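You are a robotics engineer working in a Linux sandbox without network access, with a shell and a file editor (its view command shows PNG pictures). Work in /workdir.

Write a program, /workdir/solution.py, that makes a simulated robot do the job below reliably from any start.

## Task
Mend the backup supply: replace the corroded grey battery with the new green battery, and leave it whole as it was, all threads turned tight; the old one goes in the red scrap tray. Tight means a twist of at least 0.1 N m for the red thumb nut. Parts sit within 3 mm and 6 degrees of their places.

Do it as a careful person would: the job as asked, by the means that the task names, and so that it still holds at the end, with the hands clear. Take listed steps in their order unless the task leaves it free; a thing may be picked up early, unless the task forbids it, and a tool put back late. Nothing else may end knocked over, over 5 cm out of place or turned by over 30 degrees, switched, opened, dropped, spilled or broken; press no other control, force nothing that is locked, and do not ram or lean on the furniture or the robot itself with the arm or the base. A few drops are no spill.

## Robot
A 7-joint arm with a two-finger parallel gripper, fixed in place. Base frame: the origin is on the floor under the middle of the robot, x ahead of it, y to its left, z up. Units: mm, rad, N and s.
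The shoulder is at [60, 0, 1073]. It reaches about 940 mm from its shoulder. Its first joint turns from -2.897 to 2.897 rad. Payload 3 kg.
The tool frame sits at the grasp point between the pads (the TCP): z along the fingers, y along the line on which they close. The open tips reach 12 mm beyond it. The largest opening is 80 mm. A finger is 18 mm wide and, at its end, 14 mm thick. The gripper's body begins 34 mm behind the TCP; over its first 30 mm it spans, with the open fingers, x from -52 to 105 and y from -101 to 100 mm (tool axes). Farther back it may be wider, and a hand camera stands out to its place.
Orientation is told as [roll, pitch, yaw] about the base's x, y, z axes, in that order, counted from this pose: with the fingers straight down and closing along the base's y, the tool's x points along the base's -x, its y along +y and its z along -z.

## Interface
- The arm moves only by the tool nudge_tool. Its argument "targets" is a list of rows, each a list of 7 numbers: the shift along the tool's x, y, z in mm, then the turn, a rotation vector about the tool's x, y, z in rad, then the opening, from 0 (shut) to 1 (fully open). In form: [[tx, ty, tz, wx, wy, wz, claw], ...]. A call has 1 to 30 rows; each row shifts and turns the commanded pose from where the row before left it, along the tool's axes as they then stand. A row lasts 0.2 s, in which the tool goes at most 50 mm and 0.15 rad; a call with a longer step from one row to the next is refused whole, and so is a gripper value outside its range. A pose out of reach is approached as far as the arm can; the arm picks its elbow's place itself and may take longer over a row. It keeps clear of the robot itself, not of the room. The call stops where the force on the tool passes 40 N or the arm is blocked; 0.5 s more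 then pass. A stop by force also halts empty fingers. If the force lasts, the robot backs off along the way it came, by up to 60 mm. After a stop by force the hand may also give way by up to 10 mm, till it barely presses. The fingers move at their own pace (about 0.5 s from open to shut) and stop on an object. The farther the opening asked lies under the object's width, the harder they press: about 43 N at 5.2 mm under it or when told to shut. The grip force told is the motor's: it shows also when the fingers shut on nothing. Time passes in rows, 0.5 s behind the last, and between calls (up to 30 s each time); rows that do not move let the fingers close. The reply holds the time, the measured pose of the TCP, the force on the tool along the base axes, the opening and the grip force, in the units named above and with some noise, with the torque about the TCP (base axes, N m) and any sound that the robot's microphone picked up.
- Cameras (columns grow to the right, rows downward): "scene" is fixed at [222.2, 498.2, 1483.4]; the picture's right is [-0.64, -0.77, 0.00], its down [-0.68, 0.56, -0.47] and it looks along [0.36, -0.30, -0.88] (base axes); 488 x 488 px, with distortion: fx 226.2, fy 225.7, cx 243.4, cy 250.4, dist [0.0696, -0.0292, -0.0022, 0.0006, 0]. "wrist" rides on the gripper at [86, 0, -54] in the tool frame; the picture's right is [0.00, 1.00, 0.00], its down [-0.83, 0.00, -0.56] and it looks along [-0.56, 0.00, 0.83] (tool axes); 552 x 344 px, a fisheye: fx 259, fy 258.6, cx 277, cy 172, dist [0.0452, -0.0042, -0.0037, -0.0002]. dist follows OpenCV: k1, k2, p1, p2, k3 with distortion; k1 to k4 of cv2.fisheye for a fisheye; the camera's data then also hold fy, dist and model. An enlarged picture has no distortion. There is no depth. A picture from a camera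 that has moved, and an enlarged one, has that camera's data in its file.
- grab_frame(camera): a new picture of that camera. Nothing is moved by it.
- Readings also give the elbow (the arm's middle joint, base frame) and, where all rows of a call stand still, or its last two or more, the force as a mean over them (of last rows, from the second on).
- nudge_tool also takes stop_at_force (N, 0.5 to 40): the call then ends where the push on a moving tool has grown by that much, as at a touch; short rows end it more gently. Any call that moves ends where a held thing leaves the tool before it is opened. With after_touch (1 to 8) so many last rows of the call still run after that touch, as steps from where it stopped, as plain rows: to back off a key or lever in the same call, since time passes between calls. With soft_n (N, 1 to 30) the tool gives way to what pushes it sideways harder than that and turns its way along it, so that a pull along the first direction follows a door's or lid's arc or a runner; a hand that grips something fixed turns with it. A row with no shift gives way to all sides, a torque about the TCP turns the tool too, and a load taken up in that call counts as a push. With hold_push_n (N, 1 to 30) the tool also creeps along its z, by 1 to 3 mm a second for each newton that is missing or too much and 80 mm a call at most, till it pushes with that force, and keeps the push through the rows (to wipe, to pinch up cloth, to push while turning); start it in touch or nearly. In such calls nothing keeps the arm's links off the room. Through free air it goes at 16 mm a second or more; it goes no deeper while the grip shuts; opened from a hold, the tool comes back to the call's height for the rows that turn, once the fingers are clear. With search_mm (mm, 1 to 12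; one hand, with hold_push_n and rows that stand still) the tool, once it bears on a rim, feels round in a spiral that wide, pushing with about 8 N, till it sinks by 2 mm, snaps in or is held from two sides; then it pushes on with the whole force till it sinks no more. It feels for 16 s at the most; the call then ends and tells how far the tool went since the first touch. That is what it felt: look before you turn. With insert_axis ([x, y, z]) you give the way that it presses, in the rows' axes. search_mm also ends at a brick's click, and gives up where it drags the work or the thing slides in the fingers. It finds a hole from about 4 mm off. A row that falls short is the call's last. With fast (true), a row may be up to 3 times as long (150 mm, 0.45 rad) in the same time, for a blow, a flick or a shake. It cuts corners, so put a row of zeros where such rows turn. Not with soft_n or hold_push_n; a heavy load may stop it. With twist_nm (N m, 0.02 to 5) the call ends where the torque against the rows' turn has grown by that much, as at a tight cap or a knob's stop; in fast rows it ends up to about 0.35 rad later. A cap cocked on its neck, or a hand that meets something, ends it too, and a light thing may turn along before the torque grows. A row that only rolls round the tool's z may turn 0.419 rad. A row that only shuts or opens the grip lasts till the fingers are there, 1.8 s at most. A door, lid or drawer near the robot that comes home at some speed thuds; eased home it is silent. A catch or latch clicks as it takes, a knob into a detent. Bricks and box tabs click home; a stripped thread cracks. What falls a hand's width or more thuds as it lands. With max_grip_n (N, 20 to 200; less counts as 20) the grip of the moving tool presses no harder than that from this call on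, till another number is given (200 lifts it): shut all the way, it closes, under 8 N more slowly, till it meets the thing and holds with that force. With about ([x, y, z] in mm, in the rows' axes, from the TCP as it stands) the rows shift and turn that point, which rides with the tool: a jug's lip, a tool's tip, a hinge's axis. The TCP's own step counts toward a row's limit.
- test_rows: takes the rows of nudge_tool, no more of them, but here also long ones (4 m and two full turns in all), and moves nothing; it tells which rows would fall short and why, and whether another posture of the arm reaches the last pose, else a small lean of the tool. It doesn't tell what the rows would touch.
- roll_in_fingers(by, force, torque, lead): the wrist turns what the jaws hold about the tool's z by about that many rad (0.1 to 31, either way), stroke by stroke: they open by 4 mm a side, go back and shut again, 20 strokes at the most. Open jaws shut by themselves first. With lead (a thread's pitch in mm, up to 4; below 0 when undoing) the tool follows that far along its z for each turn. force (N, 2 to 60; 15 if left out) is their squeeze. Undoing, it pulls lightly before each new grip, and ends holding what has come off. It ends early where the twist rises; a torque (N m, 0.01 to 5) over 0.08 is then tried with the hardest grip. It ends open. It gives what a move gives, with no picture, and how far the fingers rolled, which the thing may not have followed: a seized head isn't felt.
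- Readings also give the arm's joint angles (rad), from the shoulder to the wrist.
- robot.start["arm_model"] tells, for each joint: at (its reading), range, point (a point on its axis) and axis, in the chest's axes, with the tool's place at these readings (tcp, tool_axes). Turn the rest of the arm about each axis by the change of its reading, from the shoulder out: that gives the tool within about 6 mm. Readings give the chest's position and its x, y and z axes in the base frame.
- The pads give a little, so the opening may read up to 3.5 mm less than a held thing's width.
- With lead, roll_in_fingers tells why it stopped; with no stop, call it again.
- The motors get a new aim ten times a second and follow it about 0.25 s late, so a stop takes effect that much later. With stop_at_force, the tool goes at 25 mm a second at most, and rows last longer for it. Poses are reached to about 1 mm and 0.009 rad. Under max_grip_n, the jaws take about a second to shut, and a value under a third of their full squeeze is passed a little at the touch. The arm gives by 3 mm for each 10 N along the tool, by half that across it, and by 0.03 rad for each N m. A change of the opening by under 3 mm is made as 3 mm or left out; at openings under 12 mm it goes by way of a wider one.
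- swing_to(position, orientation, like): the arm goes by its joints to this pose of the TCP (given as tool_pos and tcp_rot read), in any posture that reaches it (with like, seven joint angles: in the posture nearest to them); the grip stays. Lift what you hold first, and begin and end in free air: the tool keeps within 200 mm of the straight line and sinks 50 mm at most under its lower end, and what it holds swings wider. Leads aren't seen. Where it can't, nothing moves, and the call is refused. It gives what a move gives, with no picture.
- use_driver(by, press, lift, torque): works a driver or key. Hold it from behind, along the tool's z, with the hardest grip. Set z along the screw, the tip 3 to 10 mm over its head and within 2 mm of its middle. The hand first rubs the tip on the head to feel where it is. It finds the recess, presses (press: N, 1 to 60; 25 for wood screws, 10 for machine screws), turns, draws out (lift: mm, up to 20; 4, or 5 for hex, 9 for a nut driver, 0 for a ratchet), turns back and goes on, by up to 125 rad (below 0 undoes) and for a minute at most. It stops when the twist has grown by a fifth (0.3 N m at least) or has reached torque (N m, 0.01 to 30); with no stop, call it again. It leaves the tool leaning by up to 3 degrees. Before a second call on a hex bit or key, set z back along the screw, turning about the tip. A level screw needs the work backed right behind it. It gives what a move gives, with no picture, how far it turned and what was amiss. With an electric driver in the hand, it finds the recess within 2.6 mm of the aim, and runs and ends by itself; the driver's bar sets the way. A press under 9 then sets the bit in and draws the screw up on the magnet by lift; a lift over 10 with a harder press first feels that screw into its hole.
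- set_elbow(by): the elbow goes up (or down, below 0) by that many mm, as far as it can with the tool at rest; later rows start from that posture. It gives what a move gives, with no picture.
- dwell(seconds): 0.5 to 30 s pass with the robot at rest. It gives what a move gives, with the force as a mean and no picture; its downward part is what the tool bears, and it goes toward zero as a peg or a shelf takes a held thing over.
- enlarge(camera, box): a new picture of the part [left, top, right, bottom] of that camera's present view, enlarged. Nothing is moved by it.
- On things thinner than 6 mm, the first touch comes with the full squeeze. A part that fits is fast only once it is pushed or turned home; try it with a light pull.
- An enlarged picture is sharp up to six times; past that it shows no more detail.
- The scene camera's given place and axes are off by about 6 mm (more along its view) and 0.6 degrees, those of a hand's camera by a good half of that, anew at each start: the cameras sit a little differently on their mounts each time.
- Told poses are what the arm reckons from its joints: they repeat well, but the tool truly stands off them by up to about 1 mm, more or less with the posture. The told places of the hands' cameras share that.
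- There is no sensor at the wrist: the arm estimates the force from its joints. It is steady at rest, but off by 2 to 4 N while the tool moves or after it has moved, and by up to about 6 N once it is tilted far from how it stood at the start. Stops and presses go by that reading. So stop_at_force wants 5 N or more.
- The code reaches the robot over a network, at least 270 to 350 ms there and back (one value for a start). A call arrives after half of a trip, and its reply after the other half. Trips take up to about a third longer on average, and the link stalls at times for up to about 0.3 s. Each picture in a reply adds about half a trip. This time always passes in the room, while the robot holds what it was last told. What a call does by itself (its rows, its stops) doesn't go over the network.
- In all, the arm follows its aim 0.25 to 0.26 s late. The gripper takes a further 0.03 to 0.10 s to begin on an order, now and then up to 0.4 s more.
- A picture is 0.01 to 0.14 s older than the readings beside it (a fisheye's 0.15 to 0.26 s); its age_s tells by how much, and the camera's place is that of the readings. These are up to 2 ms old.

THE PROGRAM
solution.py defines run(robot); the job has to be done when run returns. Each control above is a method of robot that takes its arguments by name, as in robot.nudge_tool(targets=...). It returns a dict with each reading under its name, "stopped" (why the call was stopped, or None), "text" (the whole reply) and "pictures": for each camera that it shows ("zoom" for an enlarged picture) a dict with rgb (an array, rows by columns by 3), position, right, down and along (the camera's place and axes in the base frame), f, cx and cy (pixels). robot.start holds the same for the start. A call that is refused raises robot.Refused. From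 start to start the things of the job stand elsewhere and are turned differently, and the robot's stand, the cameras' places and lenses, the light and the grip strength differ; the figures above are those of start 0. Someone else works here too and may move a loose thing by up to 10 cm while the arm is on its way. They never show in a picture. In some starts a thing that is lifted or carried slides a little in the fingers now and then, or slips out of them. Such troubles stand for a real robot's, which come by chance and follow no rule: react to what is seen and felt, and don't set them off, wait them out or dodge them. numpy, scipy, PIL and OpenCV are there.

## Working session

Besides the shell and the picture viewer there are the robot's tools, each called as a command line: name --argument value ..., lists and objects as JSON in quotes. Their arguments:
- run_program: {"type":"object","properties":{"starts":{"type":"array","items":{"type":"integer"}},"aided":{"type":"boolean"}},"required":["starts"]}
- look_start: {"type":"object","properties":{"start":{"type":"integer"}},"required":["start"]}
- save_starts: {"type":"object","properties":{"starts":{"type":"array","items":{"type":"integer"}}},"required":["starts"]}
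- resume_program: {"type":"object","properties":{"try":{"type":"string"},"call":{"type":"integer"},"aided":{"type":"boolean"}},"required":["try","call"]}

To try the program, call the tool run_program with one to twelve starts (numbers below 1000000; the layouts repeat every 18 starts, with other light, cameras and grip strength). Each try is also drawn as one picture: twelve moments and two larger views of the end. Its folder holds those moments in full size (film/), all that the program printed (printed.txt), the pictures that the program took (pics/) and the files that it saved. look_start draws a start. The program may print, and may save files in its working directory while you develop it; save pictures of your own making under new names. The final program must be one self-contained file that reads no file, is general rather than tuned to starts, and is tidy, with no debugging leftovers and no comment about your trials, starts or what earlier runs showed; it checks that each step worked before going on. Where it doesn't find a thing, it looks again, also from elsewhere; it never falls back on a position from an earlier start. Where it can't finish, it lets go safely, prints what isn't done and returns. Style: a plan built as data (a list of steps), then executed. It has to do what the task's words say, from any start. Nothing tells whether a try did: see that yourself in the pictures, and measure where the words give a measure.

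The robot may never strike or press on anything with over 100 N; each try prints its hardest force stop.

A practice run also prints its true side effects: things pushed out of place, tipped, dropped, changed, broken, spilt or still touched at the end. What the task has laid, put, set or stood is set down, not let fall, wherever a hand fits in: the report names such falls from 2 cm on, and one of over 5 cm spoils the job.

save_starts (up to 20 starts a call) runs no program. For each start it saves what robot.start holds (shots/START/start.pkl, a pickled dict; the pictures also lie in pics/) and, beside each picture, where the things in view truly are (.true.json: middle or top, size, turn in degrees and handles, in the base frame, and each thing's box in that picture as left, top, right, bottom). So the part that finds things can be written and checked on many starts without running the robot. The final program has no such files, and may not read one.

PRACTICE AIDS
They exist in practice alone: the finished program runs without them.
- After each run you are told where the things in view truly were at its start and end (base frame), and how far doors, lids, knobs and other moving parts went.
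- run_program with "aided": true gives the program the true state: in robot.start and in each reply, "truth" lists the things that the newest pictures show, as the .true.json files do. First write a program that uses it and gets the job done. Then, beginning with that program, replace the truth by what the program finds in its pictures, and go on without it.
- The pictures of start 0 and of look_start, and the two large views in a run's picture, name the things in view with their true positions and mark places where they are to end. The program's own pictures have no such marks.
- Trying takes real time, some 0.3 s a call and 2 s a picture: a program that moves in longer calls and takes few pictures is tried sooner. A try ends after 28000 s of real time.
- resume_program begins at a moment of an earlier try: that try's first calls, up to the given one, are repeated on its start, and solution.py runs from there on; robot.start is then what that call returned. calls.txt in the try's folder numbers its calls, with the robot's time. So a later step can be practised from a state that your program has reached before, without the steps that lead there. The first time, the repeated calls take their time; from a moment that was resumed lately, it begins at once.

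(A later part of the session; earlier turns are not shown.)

```bash
cd /workdir; cut -c1-215 runs/015_start4/log.txt | head -150
```

```text
== find the supply, the new battery and the tray (call 0, t 0)
  #1 picture 1 scene
  #2 t4.4 nudge {'n': 12, 'sum': [-37.07, 254.64, 59.85, -0.0, 0.0, -0.73], 'o': 80} -> [431.9, 331.8, 960.2] [-0.002, 0.003, 0.731] F[1.7, -3.8, -0.3] M[0.23, 0.18, -0.13] w80.0 j7 0.003  
  #3 picture 2 wrist
      match supply reach 12.0 q 0.21 sup 0.32 [468.9 348.0 740.1|0.0 -0.0 -55.0] moved 5.88 err -0.1 -6.0 0.6 yaw -1.0 tilt 0 (0.1s)
      match supply reach 12.0 q 0.07 sup 0.16 [465.8 356.7 740.0|0.0 -0.0 120.8] moved 6.37 err -3.2 2.7 0.5 yaw 174.8 tilt 0 (0.1s)
      match supply reach 12.0 q 0.09 sup 0.20 [471.8 436.4 740.0|-0.0 0.0 35.2] moved 0.96 err 2.8 82.4 0.5 yaw 89.2 tilt 0 (0.1s)
      match supply reach 12.0 q 0.04 sup 0.10 [427.3 403.1 740.0|-0.0 0.0 -137.4] moved 5.05 err -41.7 49.1 0.5 yaw -83.4 tilt 0 (0.1s)
  #4 t9.1 nudge {'n': 14, 'sum': [-40.46, -301.03, 0.6, -0.0, -0.0, 0.59], 'o': 80} -> [604.1, 75.3, 958.3] [0.005, 0.002, 0.138] F[-0.3, -0.7, 1.2] M[0.0, 0.02, -0.07] w80.0 j7 -0.009  
  #5 picture 3 wrist
      match supply reach 12.0 q 0.34 sup 0.47 [462.3 360.7 740.0|0.0 -0.0 -54.8] moved 6.81 err -6.7 6.7 0.5 yaw -0.8 tilt 0 (0.0s)
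      match supply reach 12.0 q 0.03 sup 0.07 [492.2 353.1 740.0|0.0 -0.0 111.2] moved 9.18 err 23.2 -0.9 0.5 yaw 165.2 tilt 0 (0.0s)
      match supply reach 12.0 q 0.13 sup 0.26 [453.4 269.0 740.0|0.0 -0.0 40.8] moved 9.49 err -15.6 -85.0 0.5 yaw 94.8 tilt 0 (0.0s)
      match supply reach 12.0 q 0.04 sup 0.14 [1016.7 159.2 740.0|-0.0 0.0 4.0] moved 5.42 err 547.7 -194.8 0.5 yaw 58.0 tilt 0 (0.0s)
  #6 t13.6 nudge {'n': 12, 'sum': [6.23, 270.17, -0.9, 0.01, -0.0, -0.5], 'o': 80} -> [500.6, 328.6, 959.4] [-0.002, 0.002, 0.634] F[2.1, 0.1, -1.4] M[-0.15, 0.15, 0.05] w80.0 j7 0.044  
  #7 picture 4 wrist
      match supply reach 12.0 q 0.36 sup 0.51 [465.3 348.4 740.0|0.0 -0.0 -54.3] moved 7.49 err -3.7 -5.6 0.5 yaw -0.3 tilt 0 (0.1s)
      match supply reach 12.0 q 0.10 sup 0.20 [422.6 408.2 740.0|-0.0 0.0 124.6] moved 4.13 err -46.4 54.2 0.5 yaw 178.6 tilt 0 (0.1s)
      match supply reach 12.0 q 0.02 sup 0.05 [399.2 373.8 740.0|0.0 -0.0 -125.6] moved 13.35 err -69.8 19.8 0.5 yaw -71.6 tilt 0 (0.1s)
      match supply reach 12.0 q 0.06 sup 0.16 [462.3 445.6 740.0|0.0 0.0 35.5] moved 1.49 err -6.7 91.6 0.5 yaw 89.5 tilt 0 (0.1s)
  #8 t18.5 nudge {'n': 14, 'sum': [24.23, 15.25, 14.38, -0.0, -0.0, 1.22], 'o': 80} -> [474.1, 342.9, 944.6] [-0.002, -0.004, -0.585] F[-1.0, -3.0, 0.8] M[0.34, 0.03, -0.04] w80.0 j7 1.306  
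  #9 picture 5 wrist
  #10 t23.6 nudge {'n': 17, 'sum': [1.09, 12.43, 29.57, -0.0, 0.0, -1.49], 'o': 80} -> [471.8, 355.7, 915.4] [0.002, 0.0, 0.906] F[-1.3, -1.2, 0.6] M[0.04, -0.1, 0.0] w80.0 j7 -0.12  
  #11 picture 6 wrist
  #12 t28.6 nudge {'n': 17, 'sum': [0.13, 12.67, -29.59, 0.0, 0.0, -1.5], 'o': 80} -> [457.7, 355.0, 945.3] [-0.004, -0.002, 2.412] F[0.4, -3.5, -0.8] M[0.32, 0.17, -0.08] w80.0 j7 -1.616  
  #13 picture 7 wrist
  #14 t33.6 nudge {'n': 16, 'sum': [0.8, 11.82, 30.27, -0.0, -0.0, -1.4], 'o': 80} -> [457.4, 342.4, 915.0] [-0.002, 0.0, -2.473] F[-0.1, -1.6, 1.5] M[0.05, 0.04, -0.05] w80.0 j7 -2.972  
  #15 picture 8 wrist
      mount [2.5 1.0 8.9|-0.1 -0.1 -0.1] supply [468.2 353.9 740.0|0.0 -0.0 -54.6] err -0.9 -0.1 0.5 yaw -0.6 tilt 0
  #16 picture 9 scene
  #17 t40.2 nudge {'n': 17, 'sum': [36.06, -79.79, -23.46, -0.0, 0.0, 1.57], 'o': 80} -> [502.6, 427.9, 938.6] [-0.002, 0.0, 2.241] F[0.0, -2.2, 0.4] M[0.09, -0.01, -0.07] w80.0 j7 -1.365  
  #18 t44.3 nudge {'n': 16, 'sum': [-70.82, -38.06, -21.46, 0.0, 0.0, 1.43], 'o': 80} -> [544.1, 506.4, 960.5] [-0.002, 0.004, 0.806] F[0.1, -2.1, -0.2] M[0.1, 0.06, -0.01] w80.0 j7 0.045  
  #19 picture 10 wrist
      match new battery reach 12.0 q 0.65 sup 0.93 [577.5 531.6 740.0|-0.0 0.0 -63.4] moved 2.03 err -0.5 -0.4 0.3 yaw 0.6 tilt 0 (0.0s)
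      match new battery reach 12.0 q 0.22 sup 0.52 [577.3 531.5 740.0|0.0 -0.0 117.1] moved 2.20 err -0.7 -0.5 0.3 yaw -178.9 tilt 0 (0.0s)
      match new battery reach 12.0 q 0.03 sup 0.11 [707.6 462.2 740.0|-0.0 -0.0 -11.8] moved 3.79 err 129.6 -69.8 0.3 yaw 52.2 tilt 0 (0.0s)
      match new battery reach 12.0 q 0.02 sup 0.08 [681.2 383.5 740.0|-0.0 -0.0 161.8] moved 7.42 err 103.2 -148.5 0.3 yaw -134.2 tilt 0 (0.0s)
  #20 picture 11 scene
  #21 t51.3 nudge {'n': 19, 'sum': [147.93, -399.71, 1.43, -0.0, -0.0, 0.67], 'o': 80} -> [605.5, 76.1, 958.9] [0.002, -0.007, 0.143] F[-1.7, -1.8, -0.1] M[0.12, -0.04, -0.17] w80.0 j7 -0.028  
  #22 picture 12 wrist
      match tray reach 12.0 q 0.59 sup 0.74 [748.7 282.6 740.0|-0.0 -0.0 134.9] moved 2.04 err -1.3 -0.4 0.5 yaw 179.9 tilt 0 (0.0s)
      match tray reach 12.0 q 0.63 sup 0.80 [748.9 282.3 740.0|0.0 0.0 -45.1] moved 1.97 err -1.1 -0.7 0.5 yaw -0.1 tilt 0 (0.0s)
      match tray reach 12.0 q 0.39 sup 0.58 [748.8 261.0 740.0|0.0 -0.0 44.7] moved 10.27 err -1.2 -22.0 0.5 yaw 89.7 tilt 0 (0.0s)
      match tray reach 12.0 q 0.37 sup 0.55 [749.0 261.0 740.0|0.0 0.0 -135.4] moved 10.49 err -1.0 -22.0 0.5 yaw -90.4 tilt 0 (0.0s)
== undo the thumb nut (call 22, t 51.3)
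  #23 t55.6 nudge {'n': 13, 'sum': [148.75, 236.56, 38.85, 0.0, 0.01, 0.57], 'o': 80} -> [483.8, 332.2, 920.1] [-0.004, 0.002, -0.429] F[0.5, -2.0, 0.4] M[0.17, -0.03, 0.11] w80.0 j7 1.103  
  #24 t56.9 nudge {'n': 1, 'sum': [0.0, 0.0, 0.0, 0.0, 0.0, 0.0], 'o': 38} -> [483.7, 332.2, 920.0] [-0.004, 0.002, -0.429] F[0.5, -2.0, 0.5] M[0.16, -0.03, 0.1] w38.3 j7 1.103  {'mean force': [0.5, -2.09, 0.51]}
  #25 picture 13 wrist
      match supply reach 4.0 q 0.52 sup 0.70 [467.9 354.1 740.0|0.0 0.0 -54.6] moved 0.36 err -1.1 0.0 0.5 yaw -0.6 tilt 0 (0.1s)
      match supply reach 12.0 q 0.53 sup 0.71 [467.8 354.0 740.0|-0.0 0.0 -54.6] moved 5.37 err -1.1 0.0 0.5 yaw -0.6 tilt 0 (0.1s)
      match supply reach 12.0 q 0.35 sup 0.51 [433.1 402.9 740.1|0.0 0.0 125.4] moved 3.33 err -35.9 48.9 0.6 yaw 179.4 tilt 0 (0.1s)
  #26 t60.5 nudge {'stop_at_force': 8.0, 'n': 9, 'sum': [0.0, -0.17, 42.0, -0.0, -0.0, -0.0], 'o': 38} -> [483.4, 332.1, 877.5] [0.005, -0.001, -0.429] F[0.9, -2.7, 2.4] M[0.13, 0.22, -0.1] w38.3 j7 1.091  
  #27 picture 14 wrist
      match supply reach 4.0 q 0.52 sup 0.72 [468.1 353.8 740.2|-0.0 0.1 -54.6] moved 0.41 err -0.8 -0.2 0.7 yaw -0.6 tilt 0 (0.1s)
      match supply reach 12.0 q 0.15 sup 0.31 [458.4 367.5 740.1|-0.0 -0.0 -54.6] moved 9.89 err -10.6 13.5 0.6 yaw -0.6 tilt 0 (0.1s)
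      match supply reach 12.0 q 0.28 sup 0.43 [425.4 414.0 740.1|0.0 0.0 125.4] moved 8.96 err -43.6 60.0 0.6 yaw 179.4 tilt 0 (0.1s)
  #28 t62.5 nudge {'n': 1, 'sum': [-0.6, -0.11, -0.65, 0.0, 0.0, -0.0], 'o': 38} -> [483.3, 332.1, 877.7] [-0.004, 0.003, -0.43] F[0.2, -3.0, 1.8] M[0.14, 0.21, -0.05] w38.3 j7 1.089  
  #29 t63.5 nudge {'n': 1, 'sum': [-0.69, -0.07, -0.45, -0.0, -0.0, -0.0], 'o': 38} -> [484.7, 331.8, 879.1] [-0.004, 0.003, -0.43] F[-0.4, -2.4, 0.0] M[0.05, 0.1, -0.09] w38.3 j7 1.087  
  #30 t64.6 nudge {'n': 1, 'sum': [0.7, -0.38, 0.95, -0.0, -0.0, -0.0], 'o': 38} -> [483.8, 331.3, 878.1] [0.003, -0.002, -0.429] F[1.6, -2.2, -0.7] M[0.19, 0.34, -0.01] w38.3 j7 1.089  
  #31 t65.6 nudge {'n': 1, 'sum': [0.1, 0.45, -0.05, 0.0, 0.0, -0.0], 'o': 38} -> [483.8, 331.3, 878.0] [0.003, -0.002, -0.429] F[1.8, -2.3, -0.7] M[0.21, 0.36, -0.01] w38.3 j7 1.089  
  #32 t68.5 nudge {'stop_at_force': 8.0, 'n': 10, 'sum': [0.11, 0.4, 27.85, 0.0, 0.0, -0.0], 'o': 38} -> [483.5, 331.8, 849.8] [0.002, 0.007, -0.429] F[-0.6, -2.1, 1.3] M[0.21, -0.03, -0.08] w38.3 j7 1.08  
  #33 t69.5 nudge {'n': 1, 'sum': [-0.38, 0.12, -0.35, 0.0, -0.01, -0.0], 'o': 38} -> [483.7, 331.8, 850.1] [-0.004, -0.002, -0.428] F[1.0, -0.5, 0.1] M[0.0, 0.1, -0.14] w38.3 j7 1.093  
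  #34 t70.6 nudge {'n': 1, 'sum': [-0.2, 0.03, -0.05, -0.0, 0.0, 0.0], 'o': 38} -> [484.2, 331.7, 850.2] [0.002, 0.007, -0.43] F[0.9, -4.2, -0.2] M[0.35, 0.01, -0.08] w38.3 j7 1.079  
  #35 t71.7 nudge {'n': 1, 'sum': [0.29, -0.08, 0.05, 0.0, -0.01, -0.0], 'o': 38} -> [484.4, 331.5, 850.4] [-0.004, -0.002, -0.428] F[-0.1, -1.1, -1.7] M[0.02, 0.0, -0.05] w38.3 j7 1.091  
  #36 t72.7 nudge {'n': 1, 'sum': [0.56, 0.02, 0.25, -0.0, 0.0, 0.0], 'o': 38} -> [483.3, 331.8, 850.1] [0.007, 0.002, -0.429] F[0.5, -2.4, 0.5] M[0.19, 0.15, 0.0] w38.3 j7 1.086  
  #37 t137.3 roll_ {'by': -31, 'lead': -1.0, 'force': 20} -> [484.1, 331.1, 853.3] [-0.009, -0.003, -1.639] F[0.3, -1.7, -1.1] M[0.11, 0.12, -0.12] w28.1 j7 -3.477  {'mean force': [0.2, -1.61, -1.02], 'fingers rolle
  #38 t205.8 roll_ {'by': -31, 'lead': -1.0, 'force': 20} -> [483.7, 331.6, 855.2] [-0.002, -0.01, -1.637] F[-2.5, -1.8, -1.2] M[-0.02, -0.15, -0.17] w28.1 j7 -3.461  {'mean force': [-2.58, -1.87, -1.23], 'fingers r
  #39 t235.1 roll_ {'by': -31, 'lead': -1.0, 'force': 20} -> [483.6, 331.9, 862.1] [-0.003, -0.012, -1.633] F[-0.9, -2.7, -1.0] M[0.21, -0.05, -0.01] w17.1 j7 -3.475 it has come off its thread and is still held {'fi
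  #40 t236.1 nudge {'n': 1, 'sum': [0.0, 0.0, 0.0, 0.0, 0.0, 0.0], 'o': 0} -> [483.6, 331.9, 862.1] [-0.003, -0.01, -1.633] F[-1.0, -2.7, -1.1] M[0.21, -0.07, -0.01] w16.8 j7 -3.475  {'mean force': [-0.96, -2.69, -1
  #41 t239.3 nudge {'n': 12, 'sum': [-0.16, -0.05, -16.0, -0.0, 0.0, -0.0], 'o': 0} -> [483.3, 331.4, 877.8] [-0.003, -0.012, -1.633] F[-1.9, -2.3, 0.4] M[0.1, -0.14, -0.03] w16.8 j7 -3.499  
  #42 t240.4 nudge {'n': 1, 'sum': [0.43, 0.25, -7.29, -0.0, 0.0, -0.0], 'o': 0} -> [483.7, 332.1, 885.5] [-0.003, -0.012, -1.633] F[-1.6, -3.1, -0.4] M[0.17, -0.25, -0.04] w16.8 j7 -3.51  
== set the thumb nut aside (call 42, t 240.4)
      parking nut [580.0 140.0 740.0|0.0 0.0 -93.6] room 114 (0.1s)
  #43 t245.5 nudge {'n': 21, 'sum': [-16.51, 49.45, 0.58, 0.0, 0.0, 1.53], 'o': 0} -> [508.8, 281.2, 885.8] [0.007, -0.004, 3.117] F[1.2, -1.9, 1.6] M[0.07, 0.27, -0.09] w16.8 j7 -2.26  
  #44 t250.6 nudge {'n': 21, 'sum': [71.19, -18.85, 0.71, 0.0, -0.0, 2.81], 'o': 0} -> [556.4, 186.9, 885.3] [0.0, 0.002, 0.302] F[0.0, -0.1, 0.3] M[-0.11, 0.01, -0.07] w16.8 j7 0.155  
  #45 t255.5 nudge {'n': 20, 'sum': [-35.33, -32.71, 0.18, -0.0, 0.0, 1.41], 'o': 0} -> [580.5, 139.8, 885.7] [0.003, 0.003, -1.105] F[-0.2, -1.9, -0.1] M[0.07, -0.06, 0.02] w16.8 j7 1.389  
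  #46 picture 15 wrist
      held nut sup 0.93 tool in part [0.0 0.5 16.7|0.0 0.3 30.0] err -0.0 -0.2 -0.5 yaw -165.3 tilt 1
  #47 t261.9 nudge {'stop_at_force': 8.0, 'n': 25, 'sum': [-0.32, -0.09, 120.98, 0.0, 0.0, 0.0], 'o': 0} -> [580.3, 140.1, 765.7] [-0.005, 0.001, -1.113] F[0.5, -2.6, 0.2] M[0.08, 0.12, -0.1] w16.8 j7 1.447  
  #48 t263.0 nudge {'n': 1, 'sum': [-0.23, 0.16, 0.98, -0.01, 0.0, -0.0], 'o': 0} -> [580.2, 140.2, 764.7] [0.004, 0.004, -1.114] F[-1.2, -1.2, -0.4] M[-0.02, 0.0, -0.05] w16.8 j7 1.443  
  #49 t264.0 nudge {'n': 1, 'sum': [-0.36, 0.2, -0.02, 0.0, 0.0, -0.0], 'o': 0} -> [580.2, 140.2, 764.7] [0.004, 0.004, -1.105] F[-1.3, -1.0, 0.2] M[-0.05, -0.01, 0.01] w16.8 j7 1.436  
  #50 t265.1 nudge {'n': 1, 'sum': [-0.36, 0.2, -0.02, 0.0, 0.0, 0.0], 'o': 0} -> [580.8, 139.3, 764.4] [-0.005, 0.002, -1.105] F[-0.1, -2.2, 0.8] M[0.13, 0.07, 0.04] w16.8 j7 1.436  
  #51 t266.1 nudge {'n': 1, 'sum': [0.71, 0.07, -0.32, -0.01, 0.0, 0.0], 'o': 0} -> [581.0, 140.7, 764.6] [0.004, 0.012, -1.113] F[-0.6, -2.4, 1.9] M[0.2, -0.02, 0.08] w16.8 j7 1.433  
  #52 t268.7 nudge {'stop_at_force': 6.0, 'n': 12, 'sum': [-0.61, -0.78, 17.88, 0.0, -0.01, -0.0], 'o': 0} -> [580.3, 139.5, 756.6] [0.003, 0.003, -1.113] F[1.8, -3.1, 1.4] M[0.23, 0.26, 0.02] w16.8 j7 1.442 TOUCH 
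      landed -0.12 over
  #53 t270.0 nudge {'n': 1, 'sum': [0.0, 0.0, 0.0, 0.0, 0.0, 0.0], 'o': 34} -> [580.4, 139.5, 756.6] [0.003, 0.003, -1.113] F[1.9, -3.1, 1.5] M[0.23, 0.26, 0.02] w33.9 j7 1.442  {'mean force': [1.81, -3.09, 1.54]}
  #54 t272.9 nudge {'n': 10, 'sum': [0.39, 0.39, -128.4, -0.0, -0.0, -0.0], 'o': 34} -> [581.1, 139.8, 885.4] [-0.003, 0.002, -1.114] F[0.0, -2.3, 1.3] M[0.11, -0.18, 0.11] w33.9 j7 1.403  
  #55 picture 16 wrist
      match nut reach 4.0 q 0.63 sup 1.00 [579.5 139.7 740.0|0.0 -0.0 -93.9] moved 0.31 err -0.5 0.7 0.5 yaw -164.9 tilt 0 (0.0s)
== lift off the cover (call 55, t 272.9)
  #56 t277.9 nudge {'n': 18, 'sum': [92.13, 81.7, -17.15, -0.0, -0.0, -1.65], 'o': 34} -> [514.6, 259.5, 902.9] [0.0, 0.002, 0.543] F[-0.1, -2.6, 0.2] M[0.11, -0.06, 0.14] w33.9 j7 0.065  
  #57 t282.4 nudge {'n': 18, 'sum': [-87.66, 84.11, -17.22, 0.0, -0.0, -1.65], 'o': 34} -> [448.2, 380.0, 919.5] [0.0, -0.002, 2.19] F[0.2, -1.5, 1.8] M[-0.07, 0.07, 0.07] w33.9 j7 -1.251  
  #58 t283.9 nudge {'n': 1, 'sum': [0.0, 0.0, 0.0, 0.0, 0.0, 0.0], 'o': 36} -> [448.2, 379.9, 919.5] [0.0, -0.002, 2.19] F[0.2, -1.4, 1.7] M[-0.08, 0.06, 0.07] w36.8 j7 -1.251  {'mean force': [0.25, -1.47, 1.72]}
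  #59 picture 17 wrist
      match supply reach 4.0 q 0.37 sup 0.50 [467.3 353.5 740.1|-0.0 0.1 -54.9] moved 0.90 err -0.6 0.4 0.6 yaw 0.1 tilt 0 (0.1s)
      match supply reach 12.0 q 0.35 sup 0.46 [467.3 353.5 739.9|0.0 -0.0 -54.9] moved 14.60 err -0.7 0.5 0.4 yaw 0.1 tilt 0 (0.1s)
      match supply reach 12.0 q 0.21 sup 0.32 [432.8 402.6 740.0|-0.0 -0.0 125.1] moved 4.85 err -35.2 49.6 0.5 yaw -179.9 tilt 0 (0.1s)
  #60 t287.5 nudge {'stop_at_force': 8.0, 'n': 9, 'sum': [-0.21, -0.47, 41.4, -0.0, 0.0, 0.01], 'o': 36} -> [449.0, 380.5, 878.3] [0.0, -0.002, 2.19] F[-0.3, -1.2, 1.5] M[-0.06, -0.1, -0.01] w36.8 j7 -1.173  
  #61 picture 18 wrist
      match supply reach 4.0 q 0.47 sup 0.62 [467.4 353.3 740.1|-0.0 0.0 -54.9] moved 0.22 err -0.6 0.3 0.6 yaw 0.1 tilt 0 (0.1s)
      match supply reach 12.0 q 0.43 sup 0.57 [432.9 402.3 740.1|-0.0 0.0 125.1] moved 5.14 err -35.1 49.3 0.6 yaw -179.9 tilt 0 (0.1s)
      match supply reach 12.0 q 0.46 sup 0.61 [467.4 353.2 740.1|0.0 -0.0 -54.9] moved 14.58 err -0.6 0.2 0.6 yaw 0.1 tilt 0 (0.1s)
  #62 t289.4 nudge {'n': 1, 'sum': [-0.13, 0.61, 0.19, -0.0, 0.0, 0.01], 'o': 36} -> [449.0, 380.5, 878.4] [0.0, -0.002, 2.182] F[0.0, -0.9, 1.7] M[-0.11, 0.0, -0.04] w36.8 j7 -1.164  
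  #63 t290.5 nudge {'n': 1, 'sum': [-0.12, 0.61, 0.29, -0.0, 0.0, -0.0], 'o': 36} -> [448.3, 379.9, 877.5] [0.0, -0.002, 2.182] F[0.8, -1.7, 1.1] M[0.06, 0.07, 0.05] w36.8 j7 -1.162  
  #64 t291.6 nudge {'n': 1, 'sum': [-0.21, -0.31, -0.61, -0.0, 0.0, -0.0], 'o': 36} -> [448.2, 380.1, 878.7] [0.0, 0.007, 2.182] F[0.5, -1.5, 1.3] M[0.03, 0.07, 0.08] w36.8 j7 -1.155  
  #65 t292.6 nudge {'n': 1, 'sum': [0.0, -0.27, 0.59, -0.0, -0.01, -0.0], 'o': 36} -> [448.5, 379.8, 877.6] [0.0, -0.001, 2.191] F[0.4, -3.1, 0.6] M[0.17, 0.04, -0.03] w36.8 j7 -1.171  
  #66 t295.5 nudge {'stop_at_force': 8.0, 'n': 10, 'sum': [-0.39, -0.2, 27.49, -0.0, 0.0, 0.01], 'o': 36} -> [448.2, 380.9, 850.3] [0.0, -0.002, 2.182] F[-0.6, -1.6, 1.6] M[0.05, -0.11, -0.11] w36.8 j7 -1.119  
  #67 t296.7 nudge {'n': 1, 'sum': [0.66, 0.19, 0.19, -0.0, 0.0, -0.0], 'o': 36} -> [448.9, 379.5, 850.5] [0.0, -0.002, 2.182] F[-0.1, -1.4, 1.3] M[0.03, -0.05, -0.12] w36.8 j7 -1.121  
  #68 t297.8 nudge {'n': 1, 'sum': [-0.88, -0.04, 0.4, -0.0, 0.0, -0.0], 'o': 36} -> [448.2, 380.5, 850.5] [0.0, -0.002, 2.182] F[0.5, -2.4, 0.7] M[0.16, 0.02, -0.15] w36.8 j7 -1.119  
  #69 t298.8 nudge {'n': 1, 'sum': [0.34, -0.04, 0.39, -0.0, 0.0, -0.0], 'o': 36} -> [448.6, 380.0, 849.3] [0.002, 0.004, 2.187] F[0.2, -2.6, 1.5] M[0.16, 0.01, -0.12] w36.8 j7 -1.117  
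  #70 t299.9 nudge {'n': 1, 'sum': [-0.3, -0.0, -0.81, 0.0, -0.0, 0.0], 'o': 36} -> [448.2, 380.6, 850.2] [0.002, 0.004, 2.187] F[0.2, -1.6, 1.2] M[0.04, 0.04, -0.16] w36.8 j7 -1.119  
  #71 t301.1 nudge {'n': 1, 'sum': [0.0, 0.0, 0.0, 0.0, 0.0, 0.0], 'o': 0} -> [448.4, 380.8, 850.5] [0.0, -0.002, 2.187] F[0.4, -1.3, 1.7] M[-0.02, -0.17, -0.08] w15.7 j7 -1.126  {'mean force': [0.44, -1.61, 1.63]}
  #72 t304.4 nudge {'n': 12, 'sum': [-0.03, 0.0, -16.0, 0.0, 0.0, -0.0], 'o': 0} -> [448.5, 380.7, 866.5] [0.0, -0.005, 2.187] F[-1.1, -3.9, -4.1] M[0.33, -0.03, -0.12] w15.7 j7 -1.152  
  #73 t306.6 nudge {'n': 7, 'sum': [-0.39, 0.02, -65.65, 0.0, 0.0, 0.0], 'o': 0} -> [447.6, 380.5, 931.9] [0.0, 0.003, 2.186] F[1.2, 0.1, -2.1] M[-0.2, 0.01, -0.15] w15.7 j7 -1.25  
      parking cover [160.0 520.0 740.0|0.0 0.0 -54.8] room 170 (0.1s)
  #74 t310.4 nudge {'n': 14, 'sum': [-282.9, 154.36, -0.56, -0.0, -0.0, 0.0], 'o': 0} -> [158.4, 522.8, 932.9] [-0.002, -0.003, 2.184] F[0.2, -0.9, -0.2] M[0.0, -0.06, 0.15] w15.7 j7 -0.609  
  #75 picture 19 wrist
      held cover sup 0.77 tool in part [-3.1 0.3 62.6|-0.1 -0.2 -179.9] err -1.0 0.1 -0.2 yaw 0.0 tilt 0
  #76 t316.9 nudge {'stop_at_force': 8.0, 'n': 25, 'sum': [0.51, 0.26, 122.26, -0.0, -0.0, -0.0], 'o': 0} -> [158.3, 523.2, 810.1] [-0.002, -0.003, 2.184] F[0.5, -3.1, -1.0] M[0.15, 0.03, 0.04] w15.7 j7 -0.374  
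  #77 t317.9 nudge {'n': 1, 'sum': [0.49, 0.2, -0.55, -0.0, -0.0, -0.0], 'o': 0} -> [158.5, 523.1, 810.9] [-0.002, -0.004, 2.194] F[-1.0, -3.1, -0.1] M[0.17, -0.11, 0.09] w15.7 j7 -0.384  
  #78 t319.0 nudge {'n': 1, 'sum': [0.29, 0.31, 0.25, -0.0, 0.0, 0.01], 'o': 0} -> [159.0, 522.2, 810.2] [-0.002, -0.004, 2.194] F[0.1, -3.7, 0.1] M[0.19, 0.05, 0.11] w15.7 j7 -0.384  
  #79 t320.0 nudge {'n': 1, 'sum': [-0.73, 0.19, -0.44, -0.0, 0.0, 0.01], 'o': 0} -> [158.3, 522.6, 810.7] [-0.002, -0.003, 2.183] F[-1.3, -2.8, -1.5] M[0.22, -0.15, 0.02] w15.7 j7 -0.375  
  #80 t321.1 nudge {'n': 1, 'sum': [-0.0, -0.15, 0.06, -0.0, -0.0, -0.01], 'o': 0} -> [158.3, 522.6, 810.6] [-0.002, -0.003, 2.183] F[-1.3, -2.7, -1.5] M[0.21, -0.14, 0.03] w15.7 j7 -0.375  
  #81 t323.4 nudge {'stop_at_force': 6.0, 'n': 12, 'sum': [0.06, -0.12, 17.96, -0.0, -0.0, -0.01], 'o': 0} -> [158.6, 523.0, 802.6] [-0.002, -0.003, 2.185] F[-1.3, -2.2, 1.6] M[0.08, -0.1, -0.09] w15.7 j7 -0.363 TOU
      landed -0.04 over
  #82 t324.4 nudge {'n': 1, 'sum': [0.0, 0.0, 0.0, 0.0, 0.0, 0.0], 'o': 32} -> [158.4, 523.0, 802.6] [-0.002, -0.003, 2.185] F[-0.3, -2.0, 2.5] M[-0.02, -0.01, -0.1] w31.6 j7 -0.363  {'mean force': [-0.54, -2.02, 2.
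  #83 t326.6 nudge {'n': 7, 'sum': [-0.25, -0.16, -82.4, -0.0, -0.0, -0.0], 'o': 32} -> [158.6, 522.7, 885.3] [-0.002, -0.003, 2.185] F[0.4, -3.6, 0.0] M[0.33, -0.03, -0.1] w31.6 j7 -0.511  
  #84 picture 20 wrist
      match cover reach 4.0 q 0.18 sup 0.25 [158.5 519.2 740.0|-0.0 -0.0 -55.0] moved 2.05 err -2.5 -0.8 0.5 yaw 0.0 tilt 0 (0.0s)
      match cover reach 12.0 q 0.19 sup 0.25 [158.5 519.2 740.0|0.0 -0.0 -55.3] moved 3.81 err -2.5 -0.8 0.5 yaw -0.3 tilt 0 (0.0s)
      match cover reach 12.0 q 0.19 sup 0.25 [158.7 519.0 740.0|-0.0 0.0 123.4] moved 4.10 err -2.3 -1.0 0.5 yaw 178.4 tilt 0 (0.0s)
  #85 t330.1 nudge {'n': 9, 'sum': [46.24, 20.46, -74.8, -0.0, 0.0, 0.8], 'o': 32} -> [150.4, 471.9, 960.4] [0.0, 0.004, 1.382] F[0.5, -2.8, 1.4] M[0.08, 0.0, -0.06] w31.6 j7 -0.047  
  #86 picture 21 wrist
      match cover reach 4.0 q 0.40 sup 0.58 [159.9 519.6 740.0|0.0 -0.0 -54.9] moved 0.80 err -1.1 -0.4 0.5 yaw 0.1 tilt 0 (0.0s)
      match cover reach 12.0 q 0.40 sup 0.57 [160.0 519.6 740.0|0.0 -0.0 -54.9] moved 1.63 err -1.0 -0.4 0.5 yaw 0.1 tilt 0 (0.0s)
      match cover reach 12.0 q 0.41 sup 0.58 [160.0 519.5 740.0|-0.0 0.0 125.0] moved 1.67 err -1.0 -0.5 0.5 yaw -180.0 tilt 0 (0.0s)
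      match cover reach 12.0 q 0.09 sup 0.21 [-74.6 443.0 740.0|-0.0 -0.0 135.8] moved 7.20 err -235.6 -77.0 0.5 yaw -169.2 tilt 0 (0.0s)
      match cover reach 12.0 q 0.07 sup 0.19 [-75.9 444.4 740.0|0.0 -0.0 -43.8] moved 7.36 err -236.9 -75.6 0.5 yaw 11.2 tilt 0 (0.0s)
== pull out the link (call 86, t 330.1)
  #87 t334.5 nudge {'n': 13, 'sum': [-87.74, -260.79, 63.27, -0.0, -0.0, 0.77], 'o': 32} -> [426.2, 412.5, 895.8] [0.003, 0.003, 0.618] F[-0.4, -1.1, 1.3] M[-0.03, -0.15, 0.05] w31.6 j7 0.386  
  #88 t335.6 nudge {'n': 1, 'sum': [0.0, 0.0, 0.0, 0.0, 0.0, 0.0], 'o': 38} -> [426.2, 412.5, 896.0] [0.001, 0.004, 0.62] F[-0.4, -1.1, 1.3] M[-0.02, -0.13, 0.04] w37.7 j7 0.386  {'mean force': [-0.41, -1.05, 1.28]}
  #89 picture 22 wrist
      match supply reach 4.0 q 0.56 sup 0.74 [467.7 353.5 740.0|-0.0 0.0 -54.8] moved 0.37 err -0.2 0.4 0.5 yaw 0.2 tilt 0 (0.1s)
  #90 t338.9 nudge {'stop_at_force': 8.0, 'n': 9, 'sum': [-0.08, -0.27, 40.9, 0.0, -0.0, 0.01], 'o': 38} -> [426.4, 412.5, 855.3] [0.002, 0.003, 0.61] F[-1.2, -1.2, 1.3] M[-0.02, -0.13, -0.01] w37.7 j7 0.443  
  #91 picture 23 wrist
      match supply reach 4.0 q 0.52 sup 0.70 [468.0 353.4 740.1|-0.1 0.1 -54.8] moved 0.29 err 0.1 0.4 0.6 yaw 0.2 tilt 0 (0.1s)
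      match supply reach 12.0 q 0.52 sup 0.70 [468.0 353.4 740.1|-0.0 0.0 -54.8] moved 3.62 err 0.1 0.4 0.6 yaw 0.2 tilt 0 (0.1s)
      match supply reach 12.0 q 0.05 sup 0.14 [495.6 308.9 740.0|-0.0 -0.0 86.9] moved 2.79 err 27.6 -44.1 0.5 yaw 141.9 tilt 0 (0.1s)
      match supply reach 12.0 q 0.10 sup 0.26 [387.2 367.2 740.1|0.0 -0.0 35.0] moved 7.12 err -80.8 14.2 0.6 yaw 90.0 tilt 0 (0.1s)
  #92 t341.0 nudge {'n': 1, 'sum': [-0.03, -0.37, 0.09, 0.0, -0.0, -0.0], 'o': 38} -> [426.2, 412.6, 855.5] [0.002, -0.007, 0.613] F[0.7, -1.2, 2.8] M[-0.04, -0.02, 0.04] w37.7 j7 0.449  
```

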